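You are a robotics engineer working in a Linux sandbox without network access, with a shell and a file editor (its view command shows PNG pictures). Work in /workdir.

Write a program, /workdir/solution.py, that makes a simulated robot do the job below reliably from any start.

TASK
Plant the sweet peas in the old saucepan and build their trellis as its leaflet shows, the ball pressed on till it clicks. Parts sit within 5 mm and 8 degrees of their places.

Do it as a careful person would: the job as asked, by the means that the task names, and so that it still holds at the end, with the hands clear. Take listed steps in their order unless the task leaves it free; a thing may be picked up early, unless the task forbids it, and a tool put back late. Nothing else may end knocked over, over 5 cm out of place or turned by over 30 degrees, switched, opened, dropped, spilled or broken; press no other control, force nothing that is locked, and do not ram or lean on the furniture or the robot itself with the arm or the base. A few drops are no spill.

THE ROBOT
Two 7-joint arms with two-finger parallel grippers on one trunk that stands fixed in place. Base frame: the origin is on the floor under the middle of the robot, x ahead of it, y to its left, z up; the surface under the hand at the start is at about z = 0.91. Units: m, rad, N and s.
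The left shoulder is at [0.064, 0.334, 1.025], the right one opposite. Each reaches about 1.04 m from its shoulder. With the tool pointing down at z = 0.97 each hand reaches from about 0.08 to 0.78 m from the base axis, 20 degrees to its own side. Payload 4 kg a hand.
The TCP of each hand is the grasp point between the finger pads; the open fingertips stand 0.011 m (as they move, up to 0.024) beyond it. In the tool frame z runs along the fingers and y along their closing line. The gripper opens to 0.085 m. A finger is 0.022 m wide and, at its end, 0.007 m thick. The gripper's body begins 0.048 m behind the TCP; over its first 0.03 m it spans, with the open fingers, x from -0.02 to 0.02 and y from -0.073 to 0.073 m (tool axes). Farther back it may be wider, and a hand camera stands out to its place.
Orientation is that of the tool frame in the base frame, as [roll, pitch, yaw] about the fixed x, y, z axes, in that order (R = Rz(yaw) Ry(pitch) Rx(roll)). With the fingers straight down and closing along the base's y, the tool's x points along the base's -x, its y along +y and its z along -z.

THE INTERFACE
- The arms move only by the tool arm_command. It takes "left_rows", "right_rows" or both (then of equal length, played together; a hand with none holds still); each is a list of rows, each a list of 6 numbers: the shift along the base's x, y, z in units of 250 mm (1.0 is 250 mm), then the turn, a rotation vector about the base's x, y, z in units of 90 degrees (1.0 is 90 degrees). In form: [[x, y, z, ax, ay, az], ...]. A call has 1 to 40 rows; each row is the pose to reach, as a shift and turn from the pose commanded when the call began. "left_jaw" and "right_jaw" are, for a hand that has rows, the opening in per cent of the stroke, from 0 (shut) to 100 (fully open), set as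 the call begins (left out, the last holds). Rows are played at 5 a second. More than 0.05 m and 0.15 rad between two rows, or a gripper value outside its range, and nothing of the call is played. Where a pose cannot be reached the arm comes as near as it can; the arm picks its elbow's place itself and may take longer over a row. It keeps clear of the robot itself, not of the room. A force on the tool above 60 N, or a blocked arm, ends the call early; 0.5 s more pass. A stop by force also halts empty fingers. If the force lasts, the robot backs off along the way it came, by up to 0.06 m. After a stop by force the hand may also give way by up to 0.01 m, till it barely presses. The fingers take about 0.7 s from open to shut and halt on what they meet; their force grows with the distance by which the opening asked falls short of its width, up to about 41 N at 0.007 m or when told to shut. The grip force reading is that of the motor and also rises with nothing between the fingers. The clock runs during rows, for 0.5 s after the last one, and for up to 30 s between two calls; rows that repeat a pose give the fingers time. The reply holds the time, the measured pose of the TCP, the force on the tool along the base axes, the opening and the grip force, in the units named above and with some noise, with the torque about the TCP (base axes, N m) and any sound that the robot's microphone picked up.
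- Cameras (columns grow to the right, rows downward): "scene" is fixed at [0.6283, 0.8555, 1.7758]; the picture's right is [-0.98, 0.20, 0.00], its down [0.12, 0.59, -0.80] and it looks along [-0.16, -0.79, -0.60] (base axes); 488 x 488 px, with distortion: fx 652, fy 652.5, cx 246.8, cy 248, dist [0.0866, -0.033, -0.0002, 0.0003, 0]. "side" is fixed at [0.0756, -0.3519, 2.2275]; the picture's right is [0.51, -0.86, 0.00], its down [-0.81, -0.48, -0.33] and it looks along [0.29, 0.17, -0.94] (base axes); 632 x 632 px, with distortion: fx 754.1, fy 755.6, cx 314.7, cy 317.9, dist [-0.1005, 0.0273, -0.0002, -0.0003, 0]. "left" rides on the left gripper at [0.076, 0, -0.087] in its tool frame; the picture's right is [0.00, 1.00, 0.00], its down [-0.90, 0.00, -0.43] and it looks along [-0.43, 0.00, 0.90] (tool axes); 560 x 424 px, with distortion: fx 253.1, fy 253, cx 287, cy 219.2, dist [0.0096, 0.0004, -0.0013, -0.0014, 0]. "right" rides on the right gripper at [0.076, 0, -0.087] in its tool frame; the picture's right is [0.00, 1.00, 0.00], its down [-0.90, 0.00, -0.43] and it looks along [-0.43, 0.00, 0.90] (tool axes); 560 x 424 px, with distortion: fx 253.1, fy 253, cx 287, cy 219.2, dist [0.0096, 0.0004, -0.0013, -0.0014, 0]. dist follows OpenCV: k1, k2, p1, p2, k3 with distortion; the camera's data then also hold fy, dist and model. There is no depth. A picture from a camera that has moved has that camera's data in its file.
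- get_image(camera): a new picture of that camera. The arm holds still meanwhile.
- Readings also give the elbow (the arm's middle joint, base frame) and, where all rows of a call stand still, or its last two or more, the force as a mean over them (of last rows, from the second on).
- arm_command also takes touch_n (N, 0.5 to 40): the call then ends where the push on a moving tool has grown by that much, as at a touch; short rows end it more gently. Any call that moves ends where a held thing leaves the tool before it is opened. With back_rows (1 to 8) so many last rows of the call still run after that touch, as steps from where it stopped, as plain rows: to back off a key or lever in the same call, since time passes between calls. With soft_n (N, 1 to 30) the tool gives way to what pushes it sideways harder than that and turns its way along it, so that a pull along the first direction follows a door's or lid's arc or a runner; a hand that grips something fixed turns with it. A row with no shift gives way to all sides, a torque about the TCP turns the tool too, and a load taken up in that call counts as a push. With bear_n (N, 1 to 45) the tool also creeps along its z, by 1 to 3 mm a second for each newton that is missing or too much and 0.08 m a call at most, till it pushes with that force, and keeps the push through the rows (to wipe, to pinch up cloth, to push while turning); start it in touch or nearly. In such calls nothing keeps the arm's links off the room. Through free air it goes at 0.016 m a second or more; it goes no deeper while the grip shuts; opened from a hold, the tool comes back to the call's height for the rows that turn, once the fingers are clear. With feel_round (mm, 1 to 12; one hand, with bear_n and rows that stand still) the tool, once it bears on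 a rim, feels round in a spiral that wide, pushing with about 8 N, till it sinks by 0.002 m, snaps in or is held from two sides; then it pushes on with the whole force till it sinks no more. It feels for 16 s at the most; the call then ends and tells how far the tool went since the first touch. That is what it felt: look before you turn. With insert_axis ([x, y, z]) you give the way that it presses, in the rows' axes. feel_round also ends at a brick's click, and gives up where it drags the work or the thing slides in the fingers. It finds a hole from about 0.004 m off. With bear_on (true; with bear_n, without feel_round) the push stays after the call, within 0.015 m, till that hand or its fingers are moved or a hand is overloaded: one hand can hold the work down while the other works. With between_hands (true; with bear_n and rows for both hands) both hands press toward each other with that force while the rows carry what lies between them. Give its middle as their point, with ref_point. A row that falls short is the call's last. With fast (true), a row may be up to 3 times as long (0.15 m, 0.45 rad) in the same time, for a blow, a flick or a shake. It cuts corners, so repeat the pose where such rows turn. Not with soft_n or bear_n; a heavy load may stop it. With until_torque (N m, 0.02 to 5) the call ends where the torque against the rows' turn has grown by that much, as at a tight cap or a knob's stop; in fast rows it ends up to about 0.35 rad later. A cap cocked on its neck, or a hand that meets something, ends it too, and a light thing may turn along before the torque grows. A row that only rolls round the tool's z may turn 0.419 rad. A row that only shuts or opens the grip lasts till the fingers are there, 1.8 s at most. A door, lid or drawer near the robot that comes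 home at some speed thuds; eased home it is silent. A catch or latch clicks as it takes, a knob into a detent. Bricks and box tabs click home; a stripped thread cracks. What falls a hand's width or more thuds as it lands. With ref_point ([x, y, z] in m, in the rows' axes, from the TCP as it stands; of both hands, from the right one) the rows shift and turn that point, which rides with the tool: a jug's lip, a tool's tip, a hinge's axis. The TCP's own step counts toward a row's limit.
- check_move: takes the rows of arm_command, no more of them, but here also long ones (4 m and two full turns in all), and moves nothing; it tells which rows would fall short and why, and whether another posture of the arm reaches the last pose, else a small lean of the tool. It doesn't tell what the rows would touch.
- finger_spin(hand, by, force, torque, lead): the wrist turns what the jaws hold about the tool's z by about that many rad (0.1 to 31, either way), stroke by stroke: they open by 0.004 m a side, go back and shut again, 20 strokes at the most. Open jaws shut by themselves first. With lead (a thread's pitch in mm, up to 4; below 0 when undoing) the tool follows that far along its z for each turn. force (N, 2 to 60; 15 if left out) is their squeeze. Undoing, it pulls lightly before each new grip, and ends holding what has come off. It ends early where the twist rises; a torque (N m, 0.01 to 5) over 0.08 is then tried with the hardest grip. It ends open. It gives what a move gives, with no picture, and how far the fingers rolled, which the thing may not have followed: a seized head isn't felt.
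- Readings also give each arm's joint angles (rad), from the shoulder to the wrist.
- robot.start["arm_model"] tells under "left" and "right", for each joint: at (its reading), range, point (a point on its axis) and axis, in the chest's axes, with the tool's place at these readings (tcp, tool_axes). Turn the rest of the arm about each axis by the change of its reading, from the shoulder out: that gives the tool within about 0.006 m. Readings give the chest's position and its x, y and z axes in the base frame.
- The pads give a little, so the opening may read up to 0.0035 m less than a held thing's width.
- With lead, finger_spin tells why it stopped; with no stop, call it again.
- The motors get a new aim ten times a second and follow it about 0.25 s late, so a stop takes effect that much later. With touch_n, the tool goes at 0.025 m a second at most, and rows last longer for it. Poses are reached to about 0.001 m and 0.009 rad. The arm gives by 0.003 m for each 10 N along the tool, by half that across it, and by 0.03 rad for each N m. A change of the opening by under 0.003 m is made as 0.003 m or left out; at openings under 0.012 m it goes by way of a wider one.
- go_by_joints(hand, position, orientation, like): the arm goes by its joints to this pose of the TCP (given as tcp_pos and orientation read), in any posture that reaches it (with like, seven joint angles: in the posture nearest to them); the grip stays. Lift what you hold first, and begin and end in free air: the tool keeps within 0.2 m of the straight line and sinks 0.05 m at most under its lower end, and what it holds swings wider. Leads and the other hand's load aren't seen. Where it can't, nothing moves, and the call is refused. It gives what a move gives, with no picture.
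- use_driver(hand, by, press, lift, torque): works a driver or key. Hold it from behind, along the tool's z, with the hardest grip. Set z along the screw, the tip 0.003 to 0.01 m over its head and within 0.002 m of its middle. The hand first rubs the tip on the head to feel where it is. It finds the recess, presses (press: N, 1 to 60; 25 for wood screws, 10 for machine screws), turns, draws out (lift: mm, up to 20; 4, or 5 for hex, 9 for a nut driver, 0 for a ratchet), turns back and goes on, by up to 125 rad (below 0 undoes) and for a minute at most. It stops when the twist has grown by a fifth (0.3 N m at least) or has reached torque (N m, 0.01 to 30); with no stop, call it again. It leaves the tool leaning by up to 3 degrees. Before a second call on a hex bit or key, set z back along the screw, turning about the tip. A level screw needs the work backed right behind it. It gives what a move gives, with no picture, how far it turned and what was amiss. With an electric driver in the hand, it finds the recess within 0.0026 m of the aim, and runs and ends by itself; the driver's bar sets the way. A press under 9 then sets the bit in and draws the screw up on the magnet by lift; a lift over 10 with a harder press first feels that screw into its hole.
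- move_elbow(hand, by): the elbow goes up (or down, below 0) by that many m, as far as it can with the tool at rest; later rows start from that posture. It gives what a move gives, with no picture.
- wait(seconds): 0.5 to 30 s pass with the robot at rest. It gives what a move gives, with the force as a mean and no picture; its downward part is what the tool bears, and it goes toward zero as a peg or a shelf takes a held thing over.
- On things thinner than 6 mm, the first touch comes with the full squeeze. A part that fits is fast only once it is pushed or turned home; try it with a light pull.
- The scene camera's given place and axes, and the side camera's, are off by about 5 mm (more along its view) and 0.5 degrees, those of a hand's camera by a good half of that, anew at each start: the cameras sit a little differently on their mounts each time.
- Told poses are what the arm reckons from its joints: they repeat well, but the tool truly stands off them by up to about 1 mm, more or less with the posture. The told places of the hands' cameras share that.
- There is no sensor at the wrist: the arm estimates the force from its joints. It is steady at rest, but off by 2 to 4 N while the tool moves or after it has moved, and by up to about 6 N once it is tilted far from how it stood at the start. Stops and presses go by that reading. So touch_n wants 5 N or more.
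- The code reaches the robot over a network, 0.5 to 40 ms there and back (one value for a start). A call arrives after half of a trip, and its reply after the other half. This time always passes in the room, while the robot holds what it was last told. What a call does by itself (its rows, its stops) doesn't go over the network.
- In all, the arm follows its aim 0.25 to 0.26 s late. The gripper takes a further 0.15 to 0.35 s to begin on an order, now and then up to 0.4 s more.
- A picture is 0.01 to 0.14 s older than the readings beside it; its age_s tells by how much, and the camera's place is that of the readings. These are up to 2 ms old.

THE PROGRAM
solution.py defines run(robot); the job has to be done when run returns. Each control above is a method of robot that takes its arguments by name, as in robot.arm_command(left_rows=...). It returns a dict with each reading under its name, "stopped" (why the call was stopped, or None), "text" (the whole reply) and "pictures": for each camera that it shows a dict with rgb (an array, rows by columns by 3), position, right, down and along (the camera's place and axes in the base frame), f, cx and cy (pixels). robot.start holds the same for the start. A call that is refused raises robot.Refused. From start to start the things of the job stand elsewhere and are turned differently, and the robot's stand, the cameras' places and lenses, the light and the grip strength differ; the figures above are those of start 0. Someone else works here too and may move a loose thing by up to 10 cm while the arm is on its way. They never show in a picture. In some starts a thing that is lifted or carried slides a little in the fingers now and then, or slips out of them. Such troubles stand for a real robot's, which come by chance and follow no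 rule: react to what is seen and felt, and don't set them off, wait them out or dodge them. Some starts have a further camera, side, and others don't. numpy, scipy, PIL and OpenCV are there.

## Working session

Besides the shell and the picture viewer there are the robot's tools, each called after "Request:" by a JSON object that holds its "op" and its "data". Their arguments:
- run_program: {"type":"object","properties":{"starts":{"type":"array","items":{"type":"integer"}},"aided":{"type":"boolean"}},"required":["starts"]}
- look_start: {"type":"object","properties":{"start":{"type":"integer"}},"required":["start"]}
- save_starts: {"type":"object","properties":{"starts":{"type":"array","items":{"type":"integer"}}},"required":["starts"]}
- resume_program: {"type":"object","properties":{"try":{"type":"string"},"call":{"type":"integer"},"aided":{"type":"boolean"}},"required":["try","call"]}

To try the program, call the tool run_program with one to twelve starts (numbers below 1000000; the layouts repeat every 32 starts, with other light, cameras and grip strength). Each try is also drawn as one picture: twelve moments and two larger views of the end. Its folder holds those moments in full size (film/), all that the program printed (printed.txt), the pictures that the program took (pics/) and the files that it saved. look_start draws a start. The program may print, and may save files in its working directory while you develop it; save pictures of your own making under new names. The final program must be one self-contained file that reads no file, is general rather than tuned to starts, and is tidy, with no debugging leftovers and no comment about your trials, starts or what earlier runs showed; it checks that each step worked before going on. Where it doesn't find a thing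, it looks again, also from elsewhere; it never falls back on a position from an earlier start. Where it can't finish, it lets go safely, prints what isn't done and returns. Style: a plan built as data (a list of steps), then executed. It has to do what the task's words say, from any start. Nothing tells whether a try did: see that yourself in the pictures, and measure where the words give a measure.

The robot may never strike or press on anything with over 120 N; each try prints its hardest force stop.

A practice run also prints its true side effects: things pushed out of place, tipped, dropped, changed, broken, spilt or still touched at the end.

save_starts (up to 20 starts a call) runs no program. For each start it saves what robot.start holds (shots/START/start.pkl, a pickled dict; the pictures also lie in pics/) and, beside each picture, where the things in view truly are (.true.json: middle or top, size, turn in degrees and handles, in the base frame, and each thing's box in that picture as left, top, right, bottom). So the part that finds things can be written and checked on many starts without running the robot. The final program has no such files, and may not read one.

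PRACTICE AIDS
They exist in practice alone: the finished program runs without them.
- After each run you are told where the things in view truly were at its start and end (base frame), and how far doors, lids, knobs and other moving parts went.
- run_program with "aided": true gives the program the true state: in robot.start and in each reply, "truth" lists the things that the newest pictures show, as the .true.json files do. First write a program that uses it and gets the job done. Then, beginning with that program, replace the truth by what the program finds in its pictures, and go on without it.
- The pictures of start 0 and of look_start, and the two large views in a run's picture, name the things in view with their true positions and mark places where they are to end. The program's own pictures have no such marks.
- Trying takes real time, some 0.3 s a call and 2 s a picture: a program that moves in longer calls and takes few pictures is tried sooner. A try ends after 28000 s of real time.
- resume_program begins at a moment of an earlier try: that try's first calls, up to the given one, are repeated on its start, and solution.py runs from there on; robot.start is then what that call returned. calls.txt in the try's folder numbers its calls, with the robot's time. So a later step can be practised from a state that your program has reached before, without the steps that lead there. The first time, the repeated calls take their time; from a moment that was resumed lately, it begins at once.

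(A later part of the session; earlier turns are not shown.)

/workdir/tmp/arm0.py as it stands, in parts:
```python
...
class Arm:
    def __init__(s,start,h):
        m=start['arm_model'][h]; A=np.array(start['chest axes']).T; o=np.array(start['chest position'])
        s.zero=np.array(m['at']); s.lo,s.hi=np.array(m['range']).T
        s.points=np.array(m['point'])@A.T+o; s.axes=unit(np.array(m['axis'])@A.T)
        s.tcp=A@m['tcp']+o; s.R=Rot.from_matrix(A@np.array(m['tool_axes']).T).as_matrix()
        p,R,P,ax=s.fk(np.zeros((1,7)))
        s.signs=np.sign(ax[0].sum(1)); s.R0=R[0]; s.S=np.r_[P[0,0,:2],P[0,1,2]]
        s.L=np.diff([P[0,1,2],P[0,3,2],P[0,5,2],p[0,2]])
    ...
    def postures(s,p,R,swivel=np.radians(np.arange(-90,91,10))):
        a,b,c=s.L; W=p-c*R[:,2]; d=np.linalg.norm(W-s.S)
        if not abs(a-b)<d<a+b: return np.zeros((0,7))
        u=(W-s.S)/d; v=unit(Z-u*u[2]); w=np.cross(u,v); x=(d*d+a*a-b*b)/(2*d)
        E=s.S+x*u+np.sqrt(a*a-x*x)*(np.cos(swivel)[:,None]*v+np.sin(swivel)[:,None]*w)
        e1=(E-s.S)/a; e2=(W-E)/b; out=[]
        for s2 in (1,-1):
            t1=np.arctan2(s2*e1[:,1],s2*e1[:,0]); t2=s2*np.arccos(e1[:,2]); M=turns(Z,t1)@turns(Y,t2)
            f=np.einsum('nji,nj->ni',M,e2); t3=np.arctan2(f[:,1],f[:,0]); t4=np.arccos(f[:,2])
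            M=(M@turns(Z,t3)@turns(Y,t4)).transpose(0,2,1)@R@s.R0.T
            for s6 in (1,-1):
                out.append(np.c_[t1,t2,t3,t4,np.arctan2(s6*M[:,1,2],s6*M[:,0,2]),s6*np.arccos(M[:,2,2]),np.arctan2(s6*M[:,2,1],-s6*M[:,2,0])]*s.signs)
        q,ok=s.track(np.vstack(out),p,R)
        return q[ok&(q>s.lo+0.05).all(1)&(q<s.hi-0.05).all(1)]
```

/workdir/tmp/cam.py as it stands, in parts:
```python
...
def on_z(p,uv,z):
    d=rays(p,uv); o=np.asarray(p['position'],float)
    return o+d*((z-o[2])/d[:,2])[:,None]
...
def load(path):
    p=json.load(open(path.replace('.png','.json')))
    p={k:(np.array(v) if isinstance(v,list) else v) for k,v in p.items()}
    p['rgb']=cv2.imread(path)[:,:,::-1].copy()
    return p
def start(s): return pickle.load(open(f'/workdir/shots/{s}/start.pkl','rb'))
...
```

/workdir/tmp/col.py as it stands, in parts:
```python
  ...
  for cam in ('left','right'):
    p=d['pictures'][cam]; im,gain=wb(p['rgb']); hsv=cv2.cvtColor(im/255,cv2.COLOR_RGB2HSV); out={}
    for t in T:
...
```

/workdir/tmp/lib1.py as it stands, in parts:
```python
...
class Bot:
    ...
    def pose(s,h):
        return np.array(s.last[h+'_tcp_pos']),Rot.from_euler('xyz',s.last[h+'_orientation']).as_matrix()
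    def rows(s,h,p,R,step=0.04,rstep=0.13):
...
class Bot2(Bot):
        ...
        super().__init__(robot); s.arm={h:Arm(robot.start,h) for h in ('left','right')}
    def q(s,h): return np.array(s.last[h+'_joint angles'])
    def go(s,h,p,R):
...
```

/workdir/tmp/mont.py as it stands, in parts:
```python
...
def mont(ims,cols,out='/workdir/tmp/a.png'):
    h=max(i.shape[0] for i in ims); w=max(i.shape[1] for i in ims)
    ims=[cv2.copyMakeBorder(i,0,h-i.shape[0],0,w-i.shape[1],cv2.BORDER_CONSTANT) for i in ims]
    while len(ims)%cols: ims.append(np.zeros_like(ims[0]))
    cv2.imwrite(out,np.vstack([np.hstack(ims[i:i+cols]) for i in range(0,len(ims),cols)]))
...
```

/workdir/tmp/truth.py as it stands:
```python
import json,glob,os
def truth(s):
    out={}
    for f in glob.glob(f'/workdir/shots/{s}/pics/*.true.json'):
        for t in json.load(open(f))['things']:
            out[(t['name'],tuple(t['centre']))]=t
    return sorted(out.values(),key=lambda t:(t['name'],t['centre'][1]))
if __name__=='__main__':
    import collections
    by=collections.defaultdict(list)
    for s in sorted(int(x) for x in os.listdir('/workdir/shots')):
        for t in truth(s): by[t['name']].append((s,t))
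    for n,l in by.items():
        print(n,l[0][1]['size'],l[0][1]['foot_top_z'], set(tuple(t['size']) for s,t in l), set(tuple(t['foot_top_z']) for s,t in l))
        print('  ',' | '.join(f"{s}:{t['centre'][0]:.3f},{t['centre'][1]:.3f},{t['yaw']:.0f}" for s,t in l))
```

View /workdir/tmp/a.png

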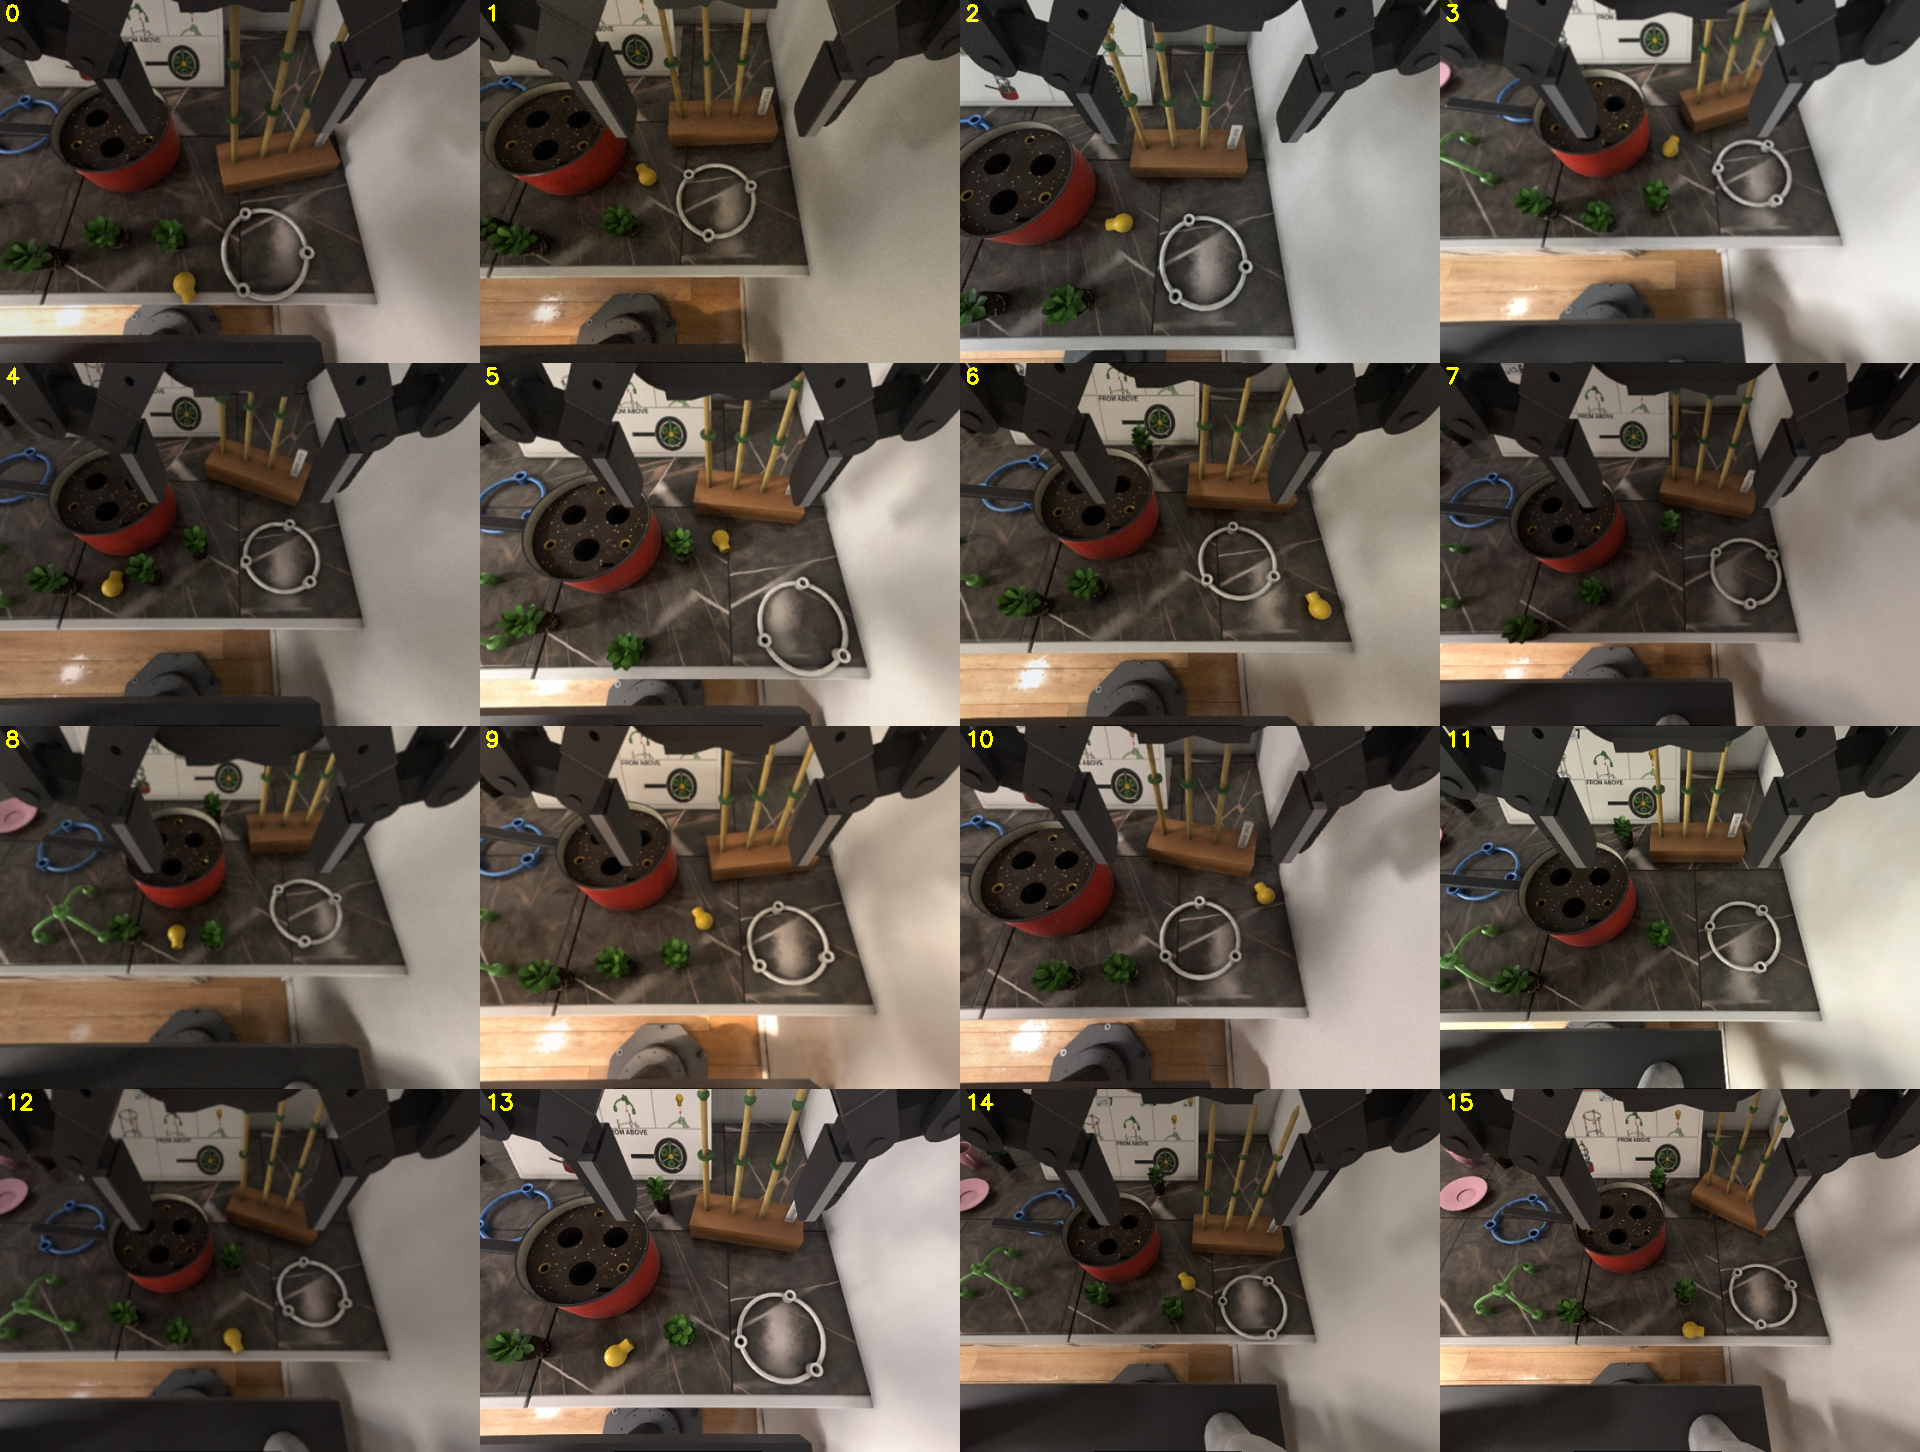

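```bash
mkdir -p /workdir/src; cd /workdir/src; cat > a_geometry.py <<'E'
"""Plant the sweet peas in the saucepan and build their trellis, as the leaflet shows.

The hand cameras find each part by fitting its outline. A small planner picks the
hand, the grip and the arm's posture. One hand carries the part while both cameras
line it up with its place. Lengths are in m, poses are 4 x 4 matrices.
"""
from dataclasses import dataclass, field
from itertools import product

import cv2
import numpy as np
from scipy.spatial import ConvexHull, cKDTree
from scipy.spatial.transform import Rotation

HANDS = ("left", "right")
X, Y, Z = np.eye(3)
TABLE = 0.91


class Trouble(Exception):
    """Something did not go as planned; the step may be tried again."""


# ---------------------------------------------------------------- geometry

def unit(v):
    return v / np.linalg.norm(v, axis=-1, keepdims=True)


def turns(axis, angles):
    """Rotation matrices about one axis, for one angle or many (rad)."""
    x, y, z = axis
    k = np.array([[0, -z, y], [z, 0, -x], [-y, x, 0.0]])
    a = np.asarray(angles)[..., None, None]
    return np.eye(3) + np.sin(a) * k + (1 - np.cos(a)) * (k @ k)


def pose(position=(0, 0, 0), rotation=np.eye(3)):
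    result = np.eye(4)
    result[:3, :3], result[:3, 3] = rotation, position
    return result


def turn(axis, degrees):
    return pose(rotation=turns(axis, np.radians(degrees)))


def twist(six):
    """The pose of a shift and a rotation vector."""
    return pose(six[:3], Rotation.from_rotvec(six[3:]).as_matrix())


def inverse(frame):
    return np.linalg.inv(frame)


def place(frame, points):
    return np.asarray(points) @ frame[:3, :3].T + frame[:3, 3]


def difference(start, end):
    """The shift and the rotation vector from one pose to another, in base axes."""
    turned = Rotation.from_matrix(end[:3, :3] @ start[:3, :3].T)
    return np.r_[end[:3, 3] - start[:3, 3], turned.as_rotvec()]


def between(start, end, share):
    step = difference(start, end) * share
    return pose(start[:3, 3] + step[:3], twist(step)[:3, :3] @ start[:3, :3])


def shifted(frame, offset):
    return pose(offset) @ frame


def polar(radius, degrees, height=0.0):
    a = np.radians(degrees)
    return np.array([radius * np.cos(a), radius * np.sin(a), height])


def heading(v):
    return np.degrees(np.arctan2(v[1], v[0]))


def angle(a, b):
    return np.degrees(np.arccos(np.clip(unit(a) @ unit(b), -1, 1)))


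def pointing(azimuth, tilt, camera_above):
    """The tool turned to an azimuth and tilted that far from straight down."""
    return turn(Z, azimuth) @ turn(Y, 180 - tilt) @ turn(Z, 180 * camera_above)

E
cat > b_shapes.py <<'E'

# ---------------------------------------------------------------- shapes

def lathe(profile, foot=(0, 0, 0)):
    """Corners of an upright round body with this profile of (radius, height)."""
    return np.array([polar(r, a, z) for r, z in profile for a in range(0, 360, 12)]) + foot


def block(low, high):
    return np.array(list(product(*zip(low, high))), float)


def tube(path, radius):
    """Convex pieces of a round bar along a path."""
    path = np.array(path)
    tangents = unit(np.gradient(path, axis=0))
    side = unit(np.cross(tangents[0], tangents[len(path) // 2]))
    rings = [p + radius * turns(t, np.arange(16) * np.pi / 8) @ side for p, t in zip(path, tangents)]
    return [np.vstack(pair) for pair in zip(rings, rings[1:])]


def thin_out(points, cell):
    return points[np.unique(np.floor(points / cell).astype(int), axis=0, return_index=True)[1]]


class Shape:
    """A rigid body as convex pieces, each (colour, corners); a colour of None is not looked for."""

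    def __init__(self, pieces, rough=1.0):
        self.pieces = [piece for piece in pieces if piece[0]]
        self.rough = rough
        self.solids = [corners for _, corners in pieces]
        skins = [(colour, self.skin(corners), corners.mean(0)) for colour, corners in pieces]
        self.cloud = thin_out(np.vstack([skin for _, skin, _ in skins]), 0.0025)
        self.sparse = thin_out(self.cloud, 0.009)
        self.tree = cKDTree(self.cloud)
        self.low, self.high = self.cloud.min(0), self.cloud.max(0)
        self.middle = (self.low + self.high) / 2
        self.inner = {}
        for colour, skin, middle in skins:
            if colour:
                self.inner.setdefault(colour, []).append(middle + 0.7 * (skin - middle))

    @staticmethod
    def skin(corners):
        triangles = corners[ConvexHull(corners, qhull_options="QJ").simplices]
        areas = np.linalg.norm(np.cross(*(triangles[:, 1:] - triangles[:, :1]).transpose(1, 0, 2)), axis=1)
        random = np.random.default_rng(0)
        chosen = random.choice(len(triangles), int(areas.sum() / 6e-6) + 8, p=areas / areas.sum())
        return np.einsum("nk,nkd->nd", random.dirichlet([1, 1, 1], len(chosen)), triangles[chosen])


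CIRCLE = 0.0645            # radius on which the canes stand
CANE_ANGLES = (0, 120, 240)
SOIL = 0.075               # heights in the pan, above the table
RIM = 0.105
CANE_LENGTH = 0.29
LOW_BEAD, HIGH_BEAD = 0.148, 0.224
PEG_FOOT, PEG_TOP = 0.063, 0.076
BALL_RADIUS, BALL_NECK = 0.015, 0.0245
HOLES = [polar(0.040, a, SOIL) for a in (60, 300, 180)]
FERRULES = [polar(CIRCLE, a, SOIL) for a in CANE_ANGLES]
SLOT = np.array([-0.065, -0.037, SOIL])


def pan_wall():
    def stave(a):
        return np.array([polar(r, b, z) for r in (0.086, 0.0915) for b in (a, a + 15) for z in (SOIL, RIM)])
    return [(None, stave(a)) for a in range(0, 360, 15)]


def hoop(colour, sleeve):
    ring = tube([polar(CIRCLE, a, 0.008) for a in range(0, 361, 10)], 0.0035)
    sleeves = [lathe([(sleeve, 0), (sleeve, 0.016)], polar(CIRCLE, a)) for a in CANE_ANGLES]
    return Shape([(colour, piece) for piece in ring + sleeves])


def dome_leg(a, along):
    """A point on a leg of the dome, from the socket (0) to the hub (90)."""
    return polar(CIRCLE * np.cos(np.radians(along)), a, 0.023 + 0.034 * np.sin(np.radians(along)))


def dome():
    pieces = [lathe([(0.012, 0.050), (0.012, PEG_FOOT)]),
              lathe([(0.004, PEG_FOOT), (0.004, PEG_TOP - 0.002), (0.0025, PEG_TOP)])]
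    for a in CANE_ANGLES:
        pieces.append(lathe([(0.009, 0), (0.009, 0.021), (0.004, 0.025)], polar(CIRCLE, a)))
        pieces += tube([dome_leg(a, along) for along in range(0, 91, 10)], 0.0035)
    return Shape([("green", piece) for piece in pieces])


HANDLE = np.vstack([block((-0.011, 0.088, 0.068), (0.011, 0.089, 0.082)),
                    block((-0.011, 0.221, 0.090), (0.011, 0.223, 0.104))])
PAN = Shape([(None, lathe([(0.080, 0), (0.0915, 0.015), (0.0915, SOIL)])), (None, HANDLE)] + pan_wall())
PAN_SIDE = Shape([("red", lathe([(0.080, 0), (0.089, 0.010), (0.090, RIM)]))])
PAN_MARKS = Shape([("brass", lathe([(0.0086, -0.0002), (0.0086, 0)], p)) for p in FERRULES])
PAN_HOLES = Shape(PAN_MARKS.pieces + [("black", lathe([(0.0183, -0.0002), (0.0183, 0)], p)) for p in HOLES])
RACK = Shape([("wood", block((-0.04, -0.1, 0), (0.04, 0.1, 0.04)))])
SEEDLING = Shape([(None, lathe([(0.014, 0), (0.0165, 0.036)])),
                  ("green", lathe([(0.012, 0.039), (0.018, 0.050), (0.018, 0.064), (0.010, 0.076)]))], rough=5.0)
LABEL = Shape([("white", block((-0.0022, -0.008, 0), (0.0022, 0.008, 0.095)))])
CANE = Shape([("straw", lathe([(0.002, 0), (0.005, 0.008), (0.005, LOW_BEAD - 0.005)])),
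              ("straw", lathe([(0.00375, LOW_BEAD), (0.00375, CANE_LENGTH - 0.008), (0.0012, CANE_LENGTH)])),
              ("green", lathe([(0.005, LOW_BEAD - 0.006), (0.011, LOW_BEAD - 0.002), (0.011, LOW_BEAD)])),
              ("green", lathe([(0.004, HIGH_BEAD - 0.007), (0.0066, HIGH_BEAD - 0.003), (0.004, HIGH_BEAD)]))])
BLUE_HOOP = hoop("blue", 0.0122)
WHITE_HOOP = hoop("white", 0.0095)
DOME = dome()
BALL = Shape([("yellow", lathe([(BALL_RADIUS * np.cos(a), BALL_NECK + BALL_RADIUS * np.sin(a))
                                for a in np.radians(np.arange(-84, 85, 12))])),
              ("yellow", lathe([(0.009, 0), (0.009, 0.015)]))])

E
cat > c_vision.py <<'E'

# ---------------------------------------------------------------- seeing

# colour: (hue, half width of the hues, least saturation)
HUES = {"red": (4, 10, 0.35), "wood": (28, 7, 0.33), "straw": (44, 10, 0.27), "brass": (46, 14, 0.36),
        "yellow": (48, 12, 0.42), "green": (108, 30, 0.24), "blue": (217, 20, 0.26)}


def ramp(value, middle, width):
    return np.clip((value - middle) / width + 0.5, 0, 1)


def sample(image, uv, outside=0):
    uv = np.asarray(uv, np.float32)
    return cv2.remap(image, uv[..., 0], uv[..., 1], cv2.INTER_LINEAR, borderValue=outside)


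def camera_pose(picture):
    axes = np.array([picture["right"], picture["down"], picture["along"]], float).T
    return pose(picture["position"], Rotation.from_matrix(axes).as_matrix())


class View:
    """One picture, with its camera's pose and the part of it that the robot does not cover."""

    def __init__(self, picture, hand, correction, spheres):
        self.hand = hand
        self.told = camera_pose(picture)
        self.frame = self.told @ correction
        self.focal = np.array([picture["f"], picture.get("fy", picture["f"])])
        self.centre = np.array([picture["cx"], picture["cy"]])
        self.dist = np.asarray(picture.get("dist", np.zeros(5)), float)
        image = cv2.GaussianBlur(np.asarray(picture["rgb"], np.float32), (0, 0), 0.7)
        usable = image[(image.min(2) > 25) & (image.max(2) < 245)]
        self.image = image / np.median(usable / usable.mean(1, keepdims=True), 0)
        self.hsv = cv2.cvtColor(self.image / 255, cv2.COLOR_RGB2HSV)
        self.maps = {}
        self.free = np.zeros(image.shape[:2], np.float32)
        self.free[3:-3, 3:-3] = 1
        uv, depth = self.project(spheres[:, :3])
        for (u, v), z, radius in zip(uv, depth, spheres[:, 3]):
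            if z > radius and max(abs(u), abs(v)) < 2000:
                slant = np.hypot(1, np.linalg.norm(((u, v) - self.centre) / self.focal))
                cv2.circle(self.free, (int(u), int(v)), int(self.focal[0] * radius / z * slant) + 3, 0, -1)

    def project(self, points, frame=None):
        local = place(inverse(self.frame if frame is None else frame), points)
        depth = local[..., 2]
        x, y = np.clip(local[..., :2] / np.maximum(depth, 0.01)[..., None], -2, 2).T
        k1, k2, p1, p2, k3 = self.dist
        r2 = x * x + y * y
        scale = 1 + r2 * (k1 + r2 * (k2 + r2 * k3))
        bent = np.array([x * scale + 2 * p1 * x * y + p2 * (r2 + 2 * x * x),
                         y * scale + p1 * (r2 + 2 * y * y) + 2 * p2 * x * y]).T
        return np.where(depth[..., None] > 0.01, bent * self.focal + self.centre, -999.0), depth

    def colour(self, name):
        """How much each pixel looks like this colour; white and black count relative to their neighbours."""
        if name not in self.maps:
            hue, saturation, value = self.hsv.transpose(2, 0, 1)
            if name == "white":
                result = np.log(self.image.min(2) + 12) / 1.1
            elif name == "black":
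                result = -np.log(self.image.mean(2) + 6) / 0.9
            else:
                middle, width, least = HUES[name]
                off = np.abs((hue - middle + 180) % 360 - 180)
                result = ramp(width, off, 0.7 * width) * ramp(saturation, least, 0.2) * ramp(value, 0.06, 0.05)
            self.maps[name] = result.astype(np.float32)
        return self.maps[name]

    def without(self, things):
        """The free part of the picture, less what these things cover."""
        free = self.free.copy()
        for thing in things:
            for corners in thing.shape.solids:
                uv, depth = self.project(place(thing.frame, corners))
                if depth.min() > 0.02:
                    hull = cv2.convexHull(np.round(uv).astype(np.int32))
                    cv2.fillConvexPoly(free, hull, 0)
                    cv2.polylines(free, [hull], True, 0, 7)
        return free


def outline(shape, frame, view, camera):
    """Points on a shape's outline in a view (in the shape's frame), their outward normals and colours."""
    covered = np.zeros(view.free.shape, np.uint8)
    points, normals, colours = [np.zeros((0, 3))], [np.zeros((0, 2))], []
    for colour, corners in shape.pieces:
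        uv, depth = view.project(place(frame, corners), camera)
        if depth.min() < 0.02:
            continue
        hull = cv2.convexHull(uv.astype(np.float32), returnPoints=False)[:, 0]
        after = np.roll(hull, -1)
        sides = uv[after] - uv[hull]
        lengths = np.linalg.norm(sides, axis=1) + 1e-9
        marks = np.arange(1.0, lengths.sum(), 2.0)
        side = np.searchsorted(np.cumsum(lengths), marks)
        share = ((np.cumsum(lengths)[side] - marks) / lengths[side])[:, None]
        points.append(corners[hull[side]] * share + corners[after[side]] * (1 - share))
        normals.append(sides[side, ::-1] * (1, -1) / lengths[side, None])
        colours += [colour] * len(side)
        cv2.fillConvexPoly(covered, np.round(uv[hull] * 16).astype(np.int32), 255, shift=4)
    points, normals, colours = np.vstack(points), np.vstack(normals), np.array(colours)
    if len(points):
        uv = view.project(place(frame, points), camera)[0]
        keep = (sample(covered, [uv + 2.2 * normals])[0] < 40) & (sample(view.free, [uv])[0] > 0.9)
        points, normals, colours = points[keep], normals[keep], colours[keep]
    return points, normals, colours


def edges(view, uv, normals, colours, reach):
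    """How far along each normal (pixels) the colour really ends, and how clearly."""
    offsets = np.arange(-reach - 2.5, reach + 2.6, 0.5)
    lines = uv[:, None] + offsets[:, None] * normals[:, None]
    likeness = np.zeros(lines.shape[:2], np.float32)
    for name in set(colours):
        likeness[colours == name] = sample(view.colour(name), lines[colours == name])
    inside = (likeness[:, :-10] + likeness[:, 2:-8]) / 2
    beyond = (likeness[:, 10:] + likeness[:, 8:-2]) / 2
    free = sample(view.free, lines)
    step = np.clip(inside - beyond, 0, 1) * np.minimum(free[:, :-10], free[:, 10:])
    pixels = sample(view.image, lines)
    slope = np.linalg.norm(pixels[:, 4:] - pixels[:, :-4], axis=2)
    before, at, behind = slope[:, 2:-4], slope[:, 3:-3], slope[:, 4:-2]
    peak = (at >= before) & (at > behind)
    score = step * peak * np.sqrt(at) * np.exp(-0.5 * (offsets[5:-5] / reach) ** 2)
    best = np.arange(len(uv)), score.argmax(1)
    bend = np.minimum(before[best] + behind[best] - 2 * at[best], -1e-6)
    found = offsets[5:-5][best[1]] + 0.25 * (before[best] - behind[best]) / bend
    return found, np.where(score[best] > 0, ramp(step[best], 0.25, 0.3), 0)


@dataclass
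class Guess:
    """Where a shape is thought to be, how sure that is (shift, turn about the pivot), and how well it fits."""
    shape: Shape
    frame: np.ndarray
    doubt: tuple
    pivot: tuple = (0, 0, 0)
    match: list = field(default_factory=list)
    count: list = field(default_factory=list)

    @property
    def quality(self):
        """The best share of the outline that one view confirms."""
        return max([m / max(c, 30) for m, c in zip(self.match, self.count)], default=0.0)


ON_TABLE = (0.02, 0.02, 0.0004, 0.002, 0.002, 0.3)
POSTURE_DOUBT = (0.0006, 0.0006, 0.0006, 0.002, 0.002, 0.002)
MOUNT_DOUBT = (0.004, 0.004, 0.004, 0.008, 0.008, 0.008)


def fit(guesses, views, reaches=(10, 6, 4, 2.5, 2.5), calibrate=False):
    """Move the guesses till their outlines lie on the pictures' edges. Returns the cameras' mount corrections."""
    first_view, first_mount = 6 * len(guesses), 6 * (len(guesses) + len(views))
    first_blur = first_mount + 6 * len(HANDS)
    doubt = np.concatenate([g.doubt for g in guesses] + [POSTURE_DOUBT] * len(views)
                           + [np.multiply(MOUNT_DOUBT, 1 if calibrate else 1e-3)] * len(HANDS)
                           + [[0.3] * (len(guesses) * len(views))])
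    state = np.zeros(len(doubt))
    starts = [(g.frame, place(g.frame, g.pivot)) for g in guesses]

    def camera(j):
        mount = first_mount + 6 * HANDS.index(views[j].hand)
        own = first_view + 6 * j
        return views[j].frame @ twist(state[mount:mount + 6] + state[own:own + 6]), own, mount

    for reach in reaches:
        marks = []
        for (i, guess), (j, view) in product(enumerate(guesses), enumerate(views)):
            points, normals, colours = outline(guess.shape, guess.frame, view, camera(j)[0])
            if len(points):
                uv = view.project(place(guess.frame, points), camera(j)[0])[0]
                found, clear = edges(view, uv, normals, colours, reach * guess.shape.rough ** 0.7 // 0.5 * 0.5)
                marks.append((i, j, points, normals, (uv * normals).sum(1) + found, clear))
        for _ in range(4):
            normal, gradient = np.diag(doubt ** -2.0), -state / doubt ** 2
            for guess in guesses:
                guess.match, guess.count = [0.0] * len(views), [0] * len(views)
            for i, j, points, normals, wanted, clear in marks:
                guess, (frame, own, mount) = guesses[i], camera(j)
                blur = first_blur + i * len(views) + j
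                world = place(guess.frame, points)
                local = place(inverse(frame), world)
                miss = wanted - (views[j].project(world, frame)[0] * normals).sum(1) - state[blur]
                pull = normals * views[j].focal / local[:, 2:]
                pull = np.c_[pull, -(pull * local[:, :2]).sum(1) / local[:, 2]]
                in_base = pull @ frame[:3, :3].T
                rows = np.zeros((len(points), len(state)))
                rows[:, 6 * i:6 * i + 6] = np.c_[in_base, np.cross(world - place(guess.frame, guess.pivot), in_base)]
                rows[:, own:own + 6] = rows[:, mount:mount + 6] = -np.c_[pull, np.cross(local, pull)]
                rows[:, blur] = 1
                spread = 0.22 * reach * guess.shape.rough
                weight = clear / (1 + (miss / spread) ** 2) ** 2 / (spread + 0.3) ** 2
                normal += rows.T @ (rows * weight[:, None])
                gradient += rows.T @ (weight * miss)
                guess.match[j] = float((clear * (np.abs(miss) < 1.2 * guess.shape.rough)).sum())
                guess.count[j] = len(points)
            state += np.linalg.solve(normal, gradient)
            for i, (guess, (frame, pivot)) in enumerate(zip(guesses, starts)):
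                guess.frame = pose(pivot) @ twist(state[6 * i:6 * i + 6]) @ pose(-pivot) @ frame
    return {hand: twist(state[first_mount + 6 * k:first_mount + 6 * k + 6]) for k, hand in enumerate(HANDS)}


def probes(shape, frame):
    """Points in a resting shape and just beside it, as (colour, point, weight)."""
    random = np.random.default_rng(1)
    cloud = place(frame, shape.cloud)
    around = cloud[random.integers(len(cloud), size=1500)] + [polar(0.009, a) for a in random.uniform(0, 360, 1500)]
    around = around[cKDTree(cloud[:, :2]).query(around[:, :2])[0] > 0.006]
    result = []
    for colour, pieces in shape.inner.items():
        inner = thin_out(place(frame, np.vstack(pieces)), 0.002)
        outer = around[cKDTree(inner).query(around)[0] < 0.017]
        for points, sign in ((inner, 1), (outer, -1)):
            points = points[random.permutation(len(points))[:70]]
            result += [(colour, point, sign / len(points) / len(shape.inner)) for point in points]
    return result


def search(shape, rests, yaws, views, area, known=(), number=4):
    """The likeliest poses of a shape that rests in one of these ways, as (score, pose), the best first."""
    cell, layer, border = 0.003, 0.008, 110
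    (x0, x1), (y0, y1) = area
    xs, ys = np.arange(x0, x1, cell), np.arange(y0, y1, cell)
    reach = min(border, int(np.linalg.norm(shape.high - shape.low) / cell) + 8)
    grid = np.stack(np.meshgrid(x0 + cell * np.arange(-reach, len(xs) + reach),
                                y0 + cell * np.arange(-reach, len(ys) + reach), indexing="ij"), -1)
    masks = [view.without(known) for view in views]
    layers = {}

    def seen_at(colour, level):
        if (colour, level) not in layers:
            total, weight = 0, 0
            for view, mask in zip(views, masks):
                uv = view.project(np.dstack([grid, np.full(grid.shape[:2], level * layer)]))[0]
                likeness = view.colour(colour)
                if colour not in HUES:
                    likeness = np.clip(1.5 * (likeness - cv2.GaussianBlur(likeness, (0, 0), 12)), 0, 0.8)
                free = sample(mask, uv)
                total, weight = total + free * sample(likeness, uv), weight + free
            layers[colour, level] = total / np.maximum(weight + 0.3, 1)
        return layers[colour, level]

    best, choice = np.full((len(xs), len(ys)), -1.0), np.zeros((len(xs), len(ys)), int)
    frames = []
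    for rest in rests:
        marks = probes(shape, rest)
        for yaw in yaws:
            score = np.zeros(best.shape, np.float32)
            points = place(turn(Z, yaw), [point for _, point, _ in marks])
            for (colour, _, weight), (x, y, z) in zip(marks, points):
                i, j = reach + round(x / cell), reach + round(y / cell)
                score += weight * seen_at(colour, round(z / layer))[i:i + len(xs), j:j + len(ys)]
            choice[score > best] = len(frames)
            best = np.maximum(best, score)
            frames.append(turn(Z, yaw) @ rest)
    found = []
    for _ in range(number):
        i, j = np.unravel_index(best.argmax(), best.shape)
        found.append((float(best[i, j]), shifted(frames[choice[i, j]], (xs[i], ys[j], 0))))
        best[max(i - 11, 0):i + 12, max(j - 11, 0):j + 12] = -1
    return found

E
cat > d_arm.py <<'E'

# ---------------------------------------------------------------- the robot's body

def fingertip(width):
    """How far the fingertips stand beyond the TCP at this opening."""
    return np.sqrt(0.0571 ** 2 - (width / 2 - 0.0049) ** 2) - 0.0325


def hand_spheres(width):
    """The gripper as spheres in the tool frame: x, y, z, radius, and the room that each should keep."""
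    tip, half = fingertip(width), width / 2
    knuckle = (0.057 + 0.005 * min(width / 0.03, 1), -0.062 - 0.3 * width)
    bars = [((0, 0, -0.137), (0, 0, -0.26), 0.041), ((0, 0, -0.103), (0, 0, -0.117), 0.024),
            ((0, -0.024, -0.084), (0, 0.024, -0.084), 0.021), ((0, -0.008, -0.066), (0, 0.008, -0.066), 0.02),
            ((0.04, 0, -0.12), (0.081, 0, -0.099), 0.008)]
    bars += [(polar(0.026, a, -0.112), polar(0.026, a + 45, -0.112), 0.014) for a in range(0, 360, 45)]
    for side in (-1, 1):
        bars += [((x, side * (half + 0.0035), tip - 0.0035), (x, side * (half + 0.0035), tip - 0.034), 0.0036)
                 for x in (-0.0075, 0, 0.0075)]
        for x in (-0.006, 0.006):
            elbow = (x, side * (half + 0.024), tip - 0.051)
            bars += [((x, side * (half + 0.008), tip - 0.012), (x, side * (half + 0.008), tip - 0.045), 0.0062),
                     ((x, side * (half + 0.012), tip - 0.048), elbow, 0.008),
                     (elbow, (x, side * knuckle[0], knuckle[1]), 0.0085),
                     ((2.1 * x, side * (half + 0.008), tip - 0.046), (2.1 * x, side * 0.013, -0.075), 0.007)]
        bars += [((0.081, side * 0.006, -0.099), (0.081, side * 0.006, -0.099), 0.018),
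                 ((-0.045, side * 0.007, -0.094), (-0.045, side * 0.007, -0.11), 0.015),
                 ((0.064, side * 0.032, -0.154), (0.064, 0, -0.154), 0.019)]
    spheres = []
    for a, b, radius in bars:
        count = 1 + int(np.ceil(np.linalg.norm(np.subtract(a, b)) / (1.2 * radius)))
        spheres += [(*p, radius, 0.4 * radius - 0.0014 if radius < 0.015 else 0.005)
                    for p in np.linspace(a, b, count)]
    return np.array(spheres)


class Arm:
    """Kinematics of one arm, for many postures at a time."""
    LINKS = [(1, 3, k / 8, 0.056) for k in range(2, 8)] + [(3, 5, 0, 0.072)] \
        + [(3, 5, k / 7, 0.052) for k in range(1, 7)] + [(3, 5, 1, 0.062)]

    def __init__(self, start, hand):
        model = start["arm_model"][hand]
        chest = pose(start["chest position"], np.array(start["chest axes"]).T)
        self.zero = np.array(model["at"])
        self.low, self.high = np.array(model["range"]).T
        self.points = place(chest, model["point"])
        self.axes = unit(np.array(model["axis"]) @ chest[:3, :3].T)
        self.tool = chest @ pose(model["tcp"], Rotation.from_matrix(np.array(model["tool_axes"]).T).as_matrix())
        (tool,), (joints,), (axes,) = self.forward(np.zeros((1, 7)))
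        self.signs = np.sign(axes.sum(1))
        self.upright = tool[:3, :3]
        self.shoulder = np.r_[joints[0, :2], joints[1, 2]]
        self.lengths = np.diff([joints[1, 2], joints[3, 2], joints[5, 2], tool[2, 3]])

    def forward(self, q):
        """Tool poses, joint places and joint axes."""
        frames = np.tile(np.eye(4), (len(q), 1, 1))
        joints, axes = np.empty((len(q), 7, 3)), np.empty((len(q), 7, 3))
        for i in range(7):
            rotation = frames[:, :3, :3]
            joints[:, i] = rotation @ self.points[i] + frames[:, :3, 3]
            axes[:, i] = rotation @ self.axes[i]
            frames[:, :3, :3] = rotation @ turns(self.axes[i], q[:, i] - self.zero[i])
            frames[:, :3, 3] = joints[:, i] - frames[:, :3, :3] @ self.points[i]
        return frames @ self.tool, joints, axes

    def follow(self, q, goal, rounds=3):
        """The nearest postures that put the tool at a pose close by, and which of them get there."""
        for k in range(rounds + 1):
            tools, joints, axes = self.forward(q)
            d = goal[:3, :3] @ tools[:, :3, :3].transpose(0, 2, 1)
            miss = np.c_[goal[:3, 3] - tools[:, :3, 3], (d - d.transpose(0, 2, 1))[:, [2, 0, 1], [1, 2, 0]] / 2]
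            if k == rounds:
                return q, np.abs(miss).max(1) < 0.002
            jacobian = np.concatenate([np.cross(axes, tools[:, None, :3, 3] - joints), axes], 2)
            square = jacobian.transpose(0, 2, 1) @ jacobian + 1e-5 * np.eye(6)
            q = q + (jacobian @ np.linalg.solve(square, miss[..., None]))[..., 0]

    def postures(self, goal):
        """Postures with the elbow up that reach a pose."""
        upper, fore, hand = self.lengths
        reach = goal[:3, 3] - hand * goal[:3, 2] - self.shoulder
        distance = np.linalg.norm(reach)
        if not 0.24 < distance < upper + fore - 0.004:
            return np.zeros((0, 7))
        along = reach / distance
        up = unit(Z - along * along[2])
        part = (distance ** 2 + upper ** 2 - fore ** 2) / (2 * distance)
        swivel = turns(along, np.radians(np.arange(-72, 73, 9))) @ up
        elbow = part * along + np.sqrt(upper ** 2 - part ** 2) * swivel
        found = []
        for s2, s6 in product((1, -1), repeat=2):
            q1, q2 = np.arctan2(s2 * elbow[:, 1], s2 * elbow[:, 0]), s2 * np.arccos(elbow[:, 2] / upper)
            frames = turns(Z, q1) @ turns(Y, q2)
            forearm = np.einsum("nji,nj->ni", frames, unit(reach - elbow))
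            q3, q4 = np.arctan2(forearm[:, 1], forearm[:, 0]), np.arccos(forearm[:, 2])
            m = (frames @ turns(Z, q3) @ turns(Y, q4)).transpose(0, 2, 1) @ goal[:3, :3] @ self.upright.T
            found.append(np.c_[q1, q2, q3, q4, np.arctan2(s6 * m[:, 1, 2], s6 * m[:, 0, 2]),
                               s6 * np.arccos(np.clip(m[:, 2, 2], -1, 1)),
                               np.arctan2(s6 * m[:, 2, 1], -s6 * m[:, 2, 0])] * self.signs)
        q, reached = self.follow(np.vstack(found), goal, 4)
        return q[reached & (self.slack(q) > 0.05)]

    def slack(self, q):
        """How far (rad) the postures are from a joint's end, or from a stretched elbow."""
        return np.minimum(np.minimum(q - self.low, self.high - q).min(-1), q[..., 3] - 0.3)

    def link_spheres(self, joints):
        """Upper arm and forearm as spheres, like hand_spheres but in the base frame."""
        a, b, share, radius = (np.array(column) for column in zip(*self.LINKS))
        centres = joints[:, a] + share[:, None] * (joints[:, b] - joints[:, a])
        return np.dstack([centres, np.broadcast_to(np.c_[radius, np.full(len(a), 0.015)], (len(joints), len(a), 2))])

    def spheres(self, q, at_tool):
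        tools, joints, _ = self.forward(q)
        return np.concatenate([self.link_spheres(joints), carry(tools, at_tool)], 1)


def carry(tools, spheres):
    """Spheres of the tool frame at each of these tool poses."""
    result = np.tile(spheres, (len(tools), 1, 1))
    result[..., :3] = spheres[:, :3] @ tools[:, :3, :3].transpose(0, 2, 1) + tools[:, None, :3, 3]
    return result

E
cat > ../tmp/build.sh <<'E'
#!/bin/bash
cd /workdir; cat src/[a-y]_*.py > tmp/sol.py
E
chmod +x ../tmp/build.sh; ../tmp/build.sh; cd ../tmp; cat > dev.py <<'E'
import time,sys
from sol import *
import cam, mont
from truth import truth
np.set_printoptions(precision=4,suppress=True,linewidth=170)
def tool_of(d,h): return pose(d[h+'_tcp_pos'],Rotation.from_euler('xyz',d[h+'_orientation']).as_matrix())
def start_views(s):
    d=cam.start(s); sp=np.vstack([Arm(d,h).spheres(np.array([d[h+'_joint angles']]),hand_spheres(d[h+'_width']))[0] for h in HANDS])
    return [View(d['pictures'][h],h,np.eye(4),sp) for h in HANDS]
_d=cam.start(0); MOUNT=inverse(tool_of(_d,'left'))@camera_pose(_d['pictures']['left'])
def file_view(f,width=0.085,corr=np.eye(4)):
    p=cam.load(f); h='left' if 'left' in f else 'right'
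    return View(p,h,corr,carry((camera_pose(p)@inverse(MOUNT))[None],hand_spheres(width))[0])
def draw(view,items,sc=2,crop=False):
    im=mont.g(np.clip(view.image,0,255))[:,:,::-1].copy(); im[view.free<0.5]//=2
    im=cv2.resize(im,None,fx=sc,fy=sc,interpolation=cv2.INTER_CUBIC); allp=[]
    for shape,frame in items:
        pts,nr,col=outline(shape,frame,view,view.frame)
        if not len(pts): continue
        uv=view.project(place(frame,pts))[0]; f,c=edges(view,uv,nr,col,2.5*shape.rough//0.5*0.5); allp.append(uv)
        for p,ff,cc in zip(uv,f,c):
            cv2.circle(im,tuple(np.round(((p+0.5)*sc-0.5)*16).astype(int)),12,(0,255,0) if cc>0.5 and abs(ff)<1.2*shape.rough else (0,0,255),-1,cv2.LINE_AA,4)
    if crop and allp:
        a=np.vstack(allp); lo=np.maximum((a.min(0)-20)*sc,0).astype(int); hi=((a.max(0)+20)*sc).astype(int); im=im[lo[1]:hi[1],lo[0]:hi[0]]
    return cv2.rotate(im,cv2.ROTATE_180)
def true_frames(T):
    out={}
    for t in T:
        n=t['name']; c=np.array(t['centre']); R=turn(Z,t['yaw']+90); b=np.r_[c[:2],t['foot_top_z'][0]]
        off={'old red saucepan':(0,-0.0655,0),'green trellis dome':(-0.016,0,0),'blue trellis hoop':(-0.004,0,0),'white trellis hoop':(-0.003,0,0)}.get(n,(0,0,0))
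        out.setdefault(n,[]).append(shifted(R@pose(off),b))
    return out
E
cat > t1.py <<'E'
from dev import *
from types import SimpleNamespace as NS
up=pose((0,0,TABLE)); ims=[]
lie=pose((0,0,TABLE+0.015))@turn(Y,90)@pose((0,0,-BALL_NECK))
for s in range(int(sys.argv[1]),int(sys.argv[2])):
    V=start_views(s); T=true_frames(truth(s)); area=((0.2,0.7),(-0.6,0.25)); known=[]; items=[]; t0=time.time(); line=f'{s}'
    for name,shape,rest,yaws,n in [('old red saucepan',PAN_HOLES,up,range(-60,60,5),1),('cane rack',RACK,up,range(-90,90,10),1),('blue trellis hoop',BLUE_HOOP,up,range(0,120,8),1),('white trellis hoop',WHITE_HOOP,up,range(0,120,8),1),('green trellis dome',DOME,up,range(0,120,6),1),('yellow ball finial',BALL,lie,range(0,360,30),1),('sweet pea seedling',SEEDLING,up,[0],3)]:
        c=search(shape,[rest],yaws,V,area,known); line+=f' | {name.split()[-2][:4]}'
        for sc,fr in c[:n]:
            g=Guess(shape,fr,ON_TABLE); fit([g],V)
            e=min([np.linalg.norm((g.frame-t)[:2,3]) for t in T.get(name,[])] or [9])
            line+=f' {sc:.2f}/q{g.quality:.2f}/e{e*1000:.0f}'; items.append((shape,g.frame)); known.append(NS(shape=PAN if shape is PAN_HOLES else shape,frame=g.frame))
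        line+=f' ({c[n][0]:.2f})'
    print(line,round(time.time()-t0,1))
    if len(ims)<6: ims+=[draw(v,items,1.5) for v in V]
mont.mont(ims[:4],2)
E
python3 t1.py 0 16
```

```text
0 | red 0.19/q0.14/e282 (0.19) | cane 0.28/q0.00/e231 (0.24) | trel 0.00/q0.00/e64 (0.00) | trel 0.14/q0.70/e4 (0.13) | trel 0.30/q0.07/e241 (0.25) | ball 0.05/q0.08/e213 (0.04) | pea 0.51/q0.80/e4 0.46/q0.48/e179 0.39/q0.98/e4 (0.17) 1.0
1 | red 0.23/q0.12/e253 (0.18) | cane 0.77/q0.29/e14 (0.73) | trel 0.00/q0.00/e323 (0.00) | trel 0.21/q0.70/e4 (0.17) | trel 0.16/q0.04/e166 (0.16) | ball 0.06/q0.08/e240 (0.06) | pea 0.05/q0.54/e6 0.00/q0.00/e124 0.00/q0.00/e149 (0.00) 0.9
2 | red 0.45/q0.94/e5 (0.23) | cane 0.76/q0.16/e19 (0.67) | trel 0.00/q0.00/e284 (0.00) | trel 0.15/q0.10/e293 (0.15) | trel 0.21/q0.09/e195 (0.21) | ball 0.74/q0.93/e13 (0.39) | pea 0.65/q0.95/e5 0.39/q0.34/e134 0.35/q0.94/e2 (0.26) 0.9
3 | red 0.19/q0.17/e194 (0.14) | cane 0.04/q0.00/e576 (0.04) | trel 0.01/q0.00/e358 (0.01) | trel 0.14/q0.10/e435 (0.11) | trel 0.37/q0.60/e4 (0.28) | ball 0.00/q0.00/e158 (0.00) | pea 0.31/q0.80/e2 0.17/q0.23/e6 0.14/q0.17/e5 (0.02) 0.9
4 | red 0.20/q0.14/e189 (0.20) | cane 0.72/q0.44/e24 (0.63) | trel 0.00/q0.00/e863 (0.00) | trel 0.53/q0.98/e5 (0.22) | trel 0.25/q0.09/e306 (0.23) | ball 0.26/q0.27/e169 (0.08) | pea 0.56/q0.99/e4 0.29/q0.28/e111 0.01/q0.17/e104 (0.01) 0.9
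5 | red 0.43/q0.95/e4 (0.24) | cane 0.63/q0.05/e51 (0.53) | trel 0.01/q0.00/e313 (0.00) | trel 0.14/q0.13/e288 (0.12) | trel 0.28/q0.12/e111 (0.23) | ball 0.34/q0.20/e199 (0.05) | pea 0.72/q0.78/e3 0.53/q0.98/e5 0.29/q0.95/e1 (0.16) 0.9
6 | red 0.16/q0.06/e371 (0.15) | cane 0.48/q0.21/e32 (0.43) | trel 0.07/q0.06/e318 (0.05) | trel 0.41/q0.97/e2 (0.17) | trel 0.05/q0.02/e97 (0.05) | ball 0.10/q0.07/e238 (0.06) | pea 0.03/q0.00/e32 0.00/q0.00/e58 0.00/q0.00/e185 (0.00) 0.9
7 | red 0.18/q0.90/e5 (0.17) | cane 0.27/q0.00/e328 (0.26) | trel 0.00/q0.00/e212 (0.00) | trel 0.14/q0.27/e659 (0.11) | trel 0.22/q0.39/e4 (0.20) | ball 0.00/q0.00/e629 (0.00) | pea 0.04/q0.13/e265 0.01/q0.61/e246 0.00/q0.75/e225 (0.00) 0.9
8 | red 0.21/q0.34/e82 (0.21) | cane 0.69/q0.11/e374 (0.60) | trel 0.49/q0.51/e5 (0.19) | trel 0.47/q0.96/e4 (0.19) | trel 0.68/q0.85/e3 (0.39) | ball 0.56/q0.38/e22 (0.22) | pea 0.76/q0.99/e3 0.73/q1.00/e6 0.00/q0.47/e105 (0.00) 0.9
9 | red 0.23/q0.15/e139 (0.20) | cane 0.50/q0.32/e333 (0.42) | trel 0.19/q0.53/e5 (0.17) | trel 0.52/q0.99/e2 (0.17) | trel 0.67/q0.83/e3 (0.35) | ball 0.11/q0.16/e171 (0.08) | pea 0.77/q0.91/e2 0.68/q0.98/e1 0.65/q1.00/e2 (0.00) 0.9
10 | red 0.19/q0.13/e339 (0.18) | cane 0.70/q0.27/e10 (0.61) | trel 0.20/q0.58/e2 (0.18) | trel 0.26/q0.98/e2 (0.16) | trel 0.52/q0.70/e2 (0.25) | ball 0.35/q0.13/e347 (0.01) | pea 0.00/q0.42/e303 0.00/q0.00/e314 0.00/q0.00/e283 (0.00) 0.9
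11 | red 0.17/q0.16/e227 (0.15) | cane 0.00/q0.00/e475 (0.00) | trel 0.00/q0.00/e703 (0.00) | trel 0.28/q0.99/e2 (0.16) | trel 0.53/q0.83/e1 (0.27) | ball 0.00/q0.00/e400 (0.00) | pea 0.00/q0.00/e294 0.00/q0.00/e262 0.00/q0.00/e231 (0.00) 1.0
12 | red 0.09/q0.11/e198 (0.09) | cane 0.16/q0.00/e67 (0.15) | trel 0.01/q0.00/e237 (0.01) | trel 0.13/q0.12/e503 (0.13) | trel 0.35/q0.88/e3 (0.24) | ball 0.00/q0.00/e40 (0.00) | pea 0.03/q0.69/e6 0.00/q0.33/e106 0.00/q0.00/e438 (0.00) 0.9
13 | red 0.32/q0.83/e5 (0.23) | cane 0.77/q0.53/e3 (0.75) | trel 0.03/q0.00/e137 (0.03) | trel 0.50/q0.99/e1 (0.20) | trel 0.58/q0.87/e3 (0.33) | ball 0.72/q0.85/e17 (0.25) | pea 0.73/q0.99/e2 0.64/q0.97/e5 0.05/q0.99/e6 (0.00) 1.0
14 | red 0.34/q0.94/e2 (0.23) | cane 0.77/q0.46/e10 (0.75) | trel 0.00/q0.00/e792 (0.00) | trel 0.46/q0.93/e3 (0.20) | trel 0.53/q0.88/e2 (0.29) | ball 0.71/q0.92/e17 (0.45) | pea 0.72/q0.97/e2 0.68/q1.00/e0 0.26/q0.31/e136 (0.01) 1.0
15 | red 0.28/q0.95/e3 (0.19) | cane 0.65/q0.33/e9000 (0.57) | trel 0.00/q0.00/e520 (0.00) | trel 0.49/q0.99/e5 (0.17) | trel 0.64/q0.83/e3 (0.26) | ball 0.37/q0.40/e15 (0.10) | pea 0.71/q1.00/e4 0.24/q0.63/e2 0.00/q0.00/e69 (0.00) 1.0
```

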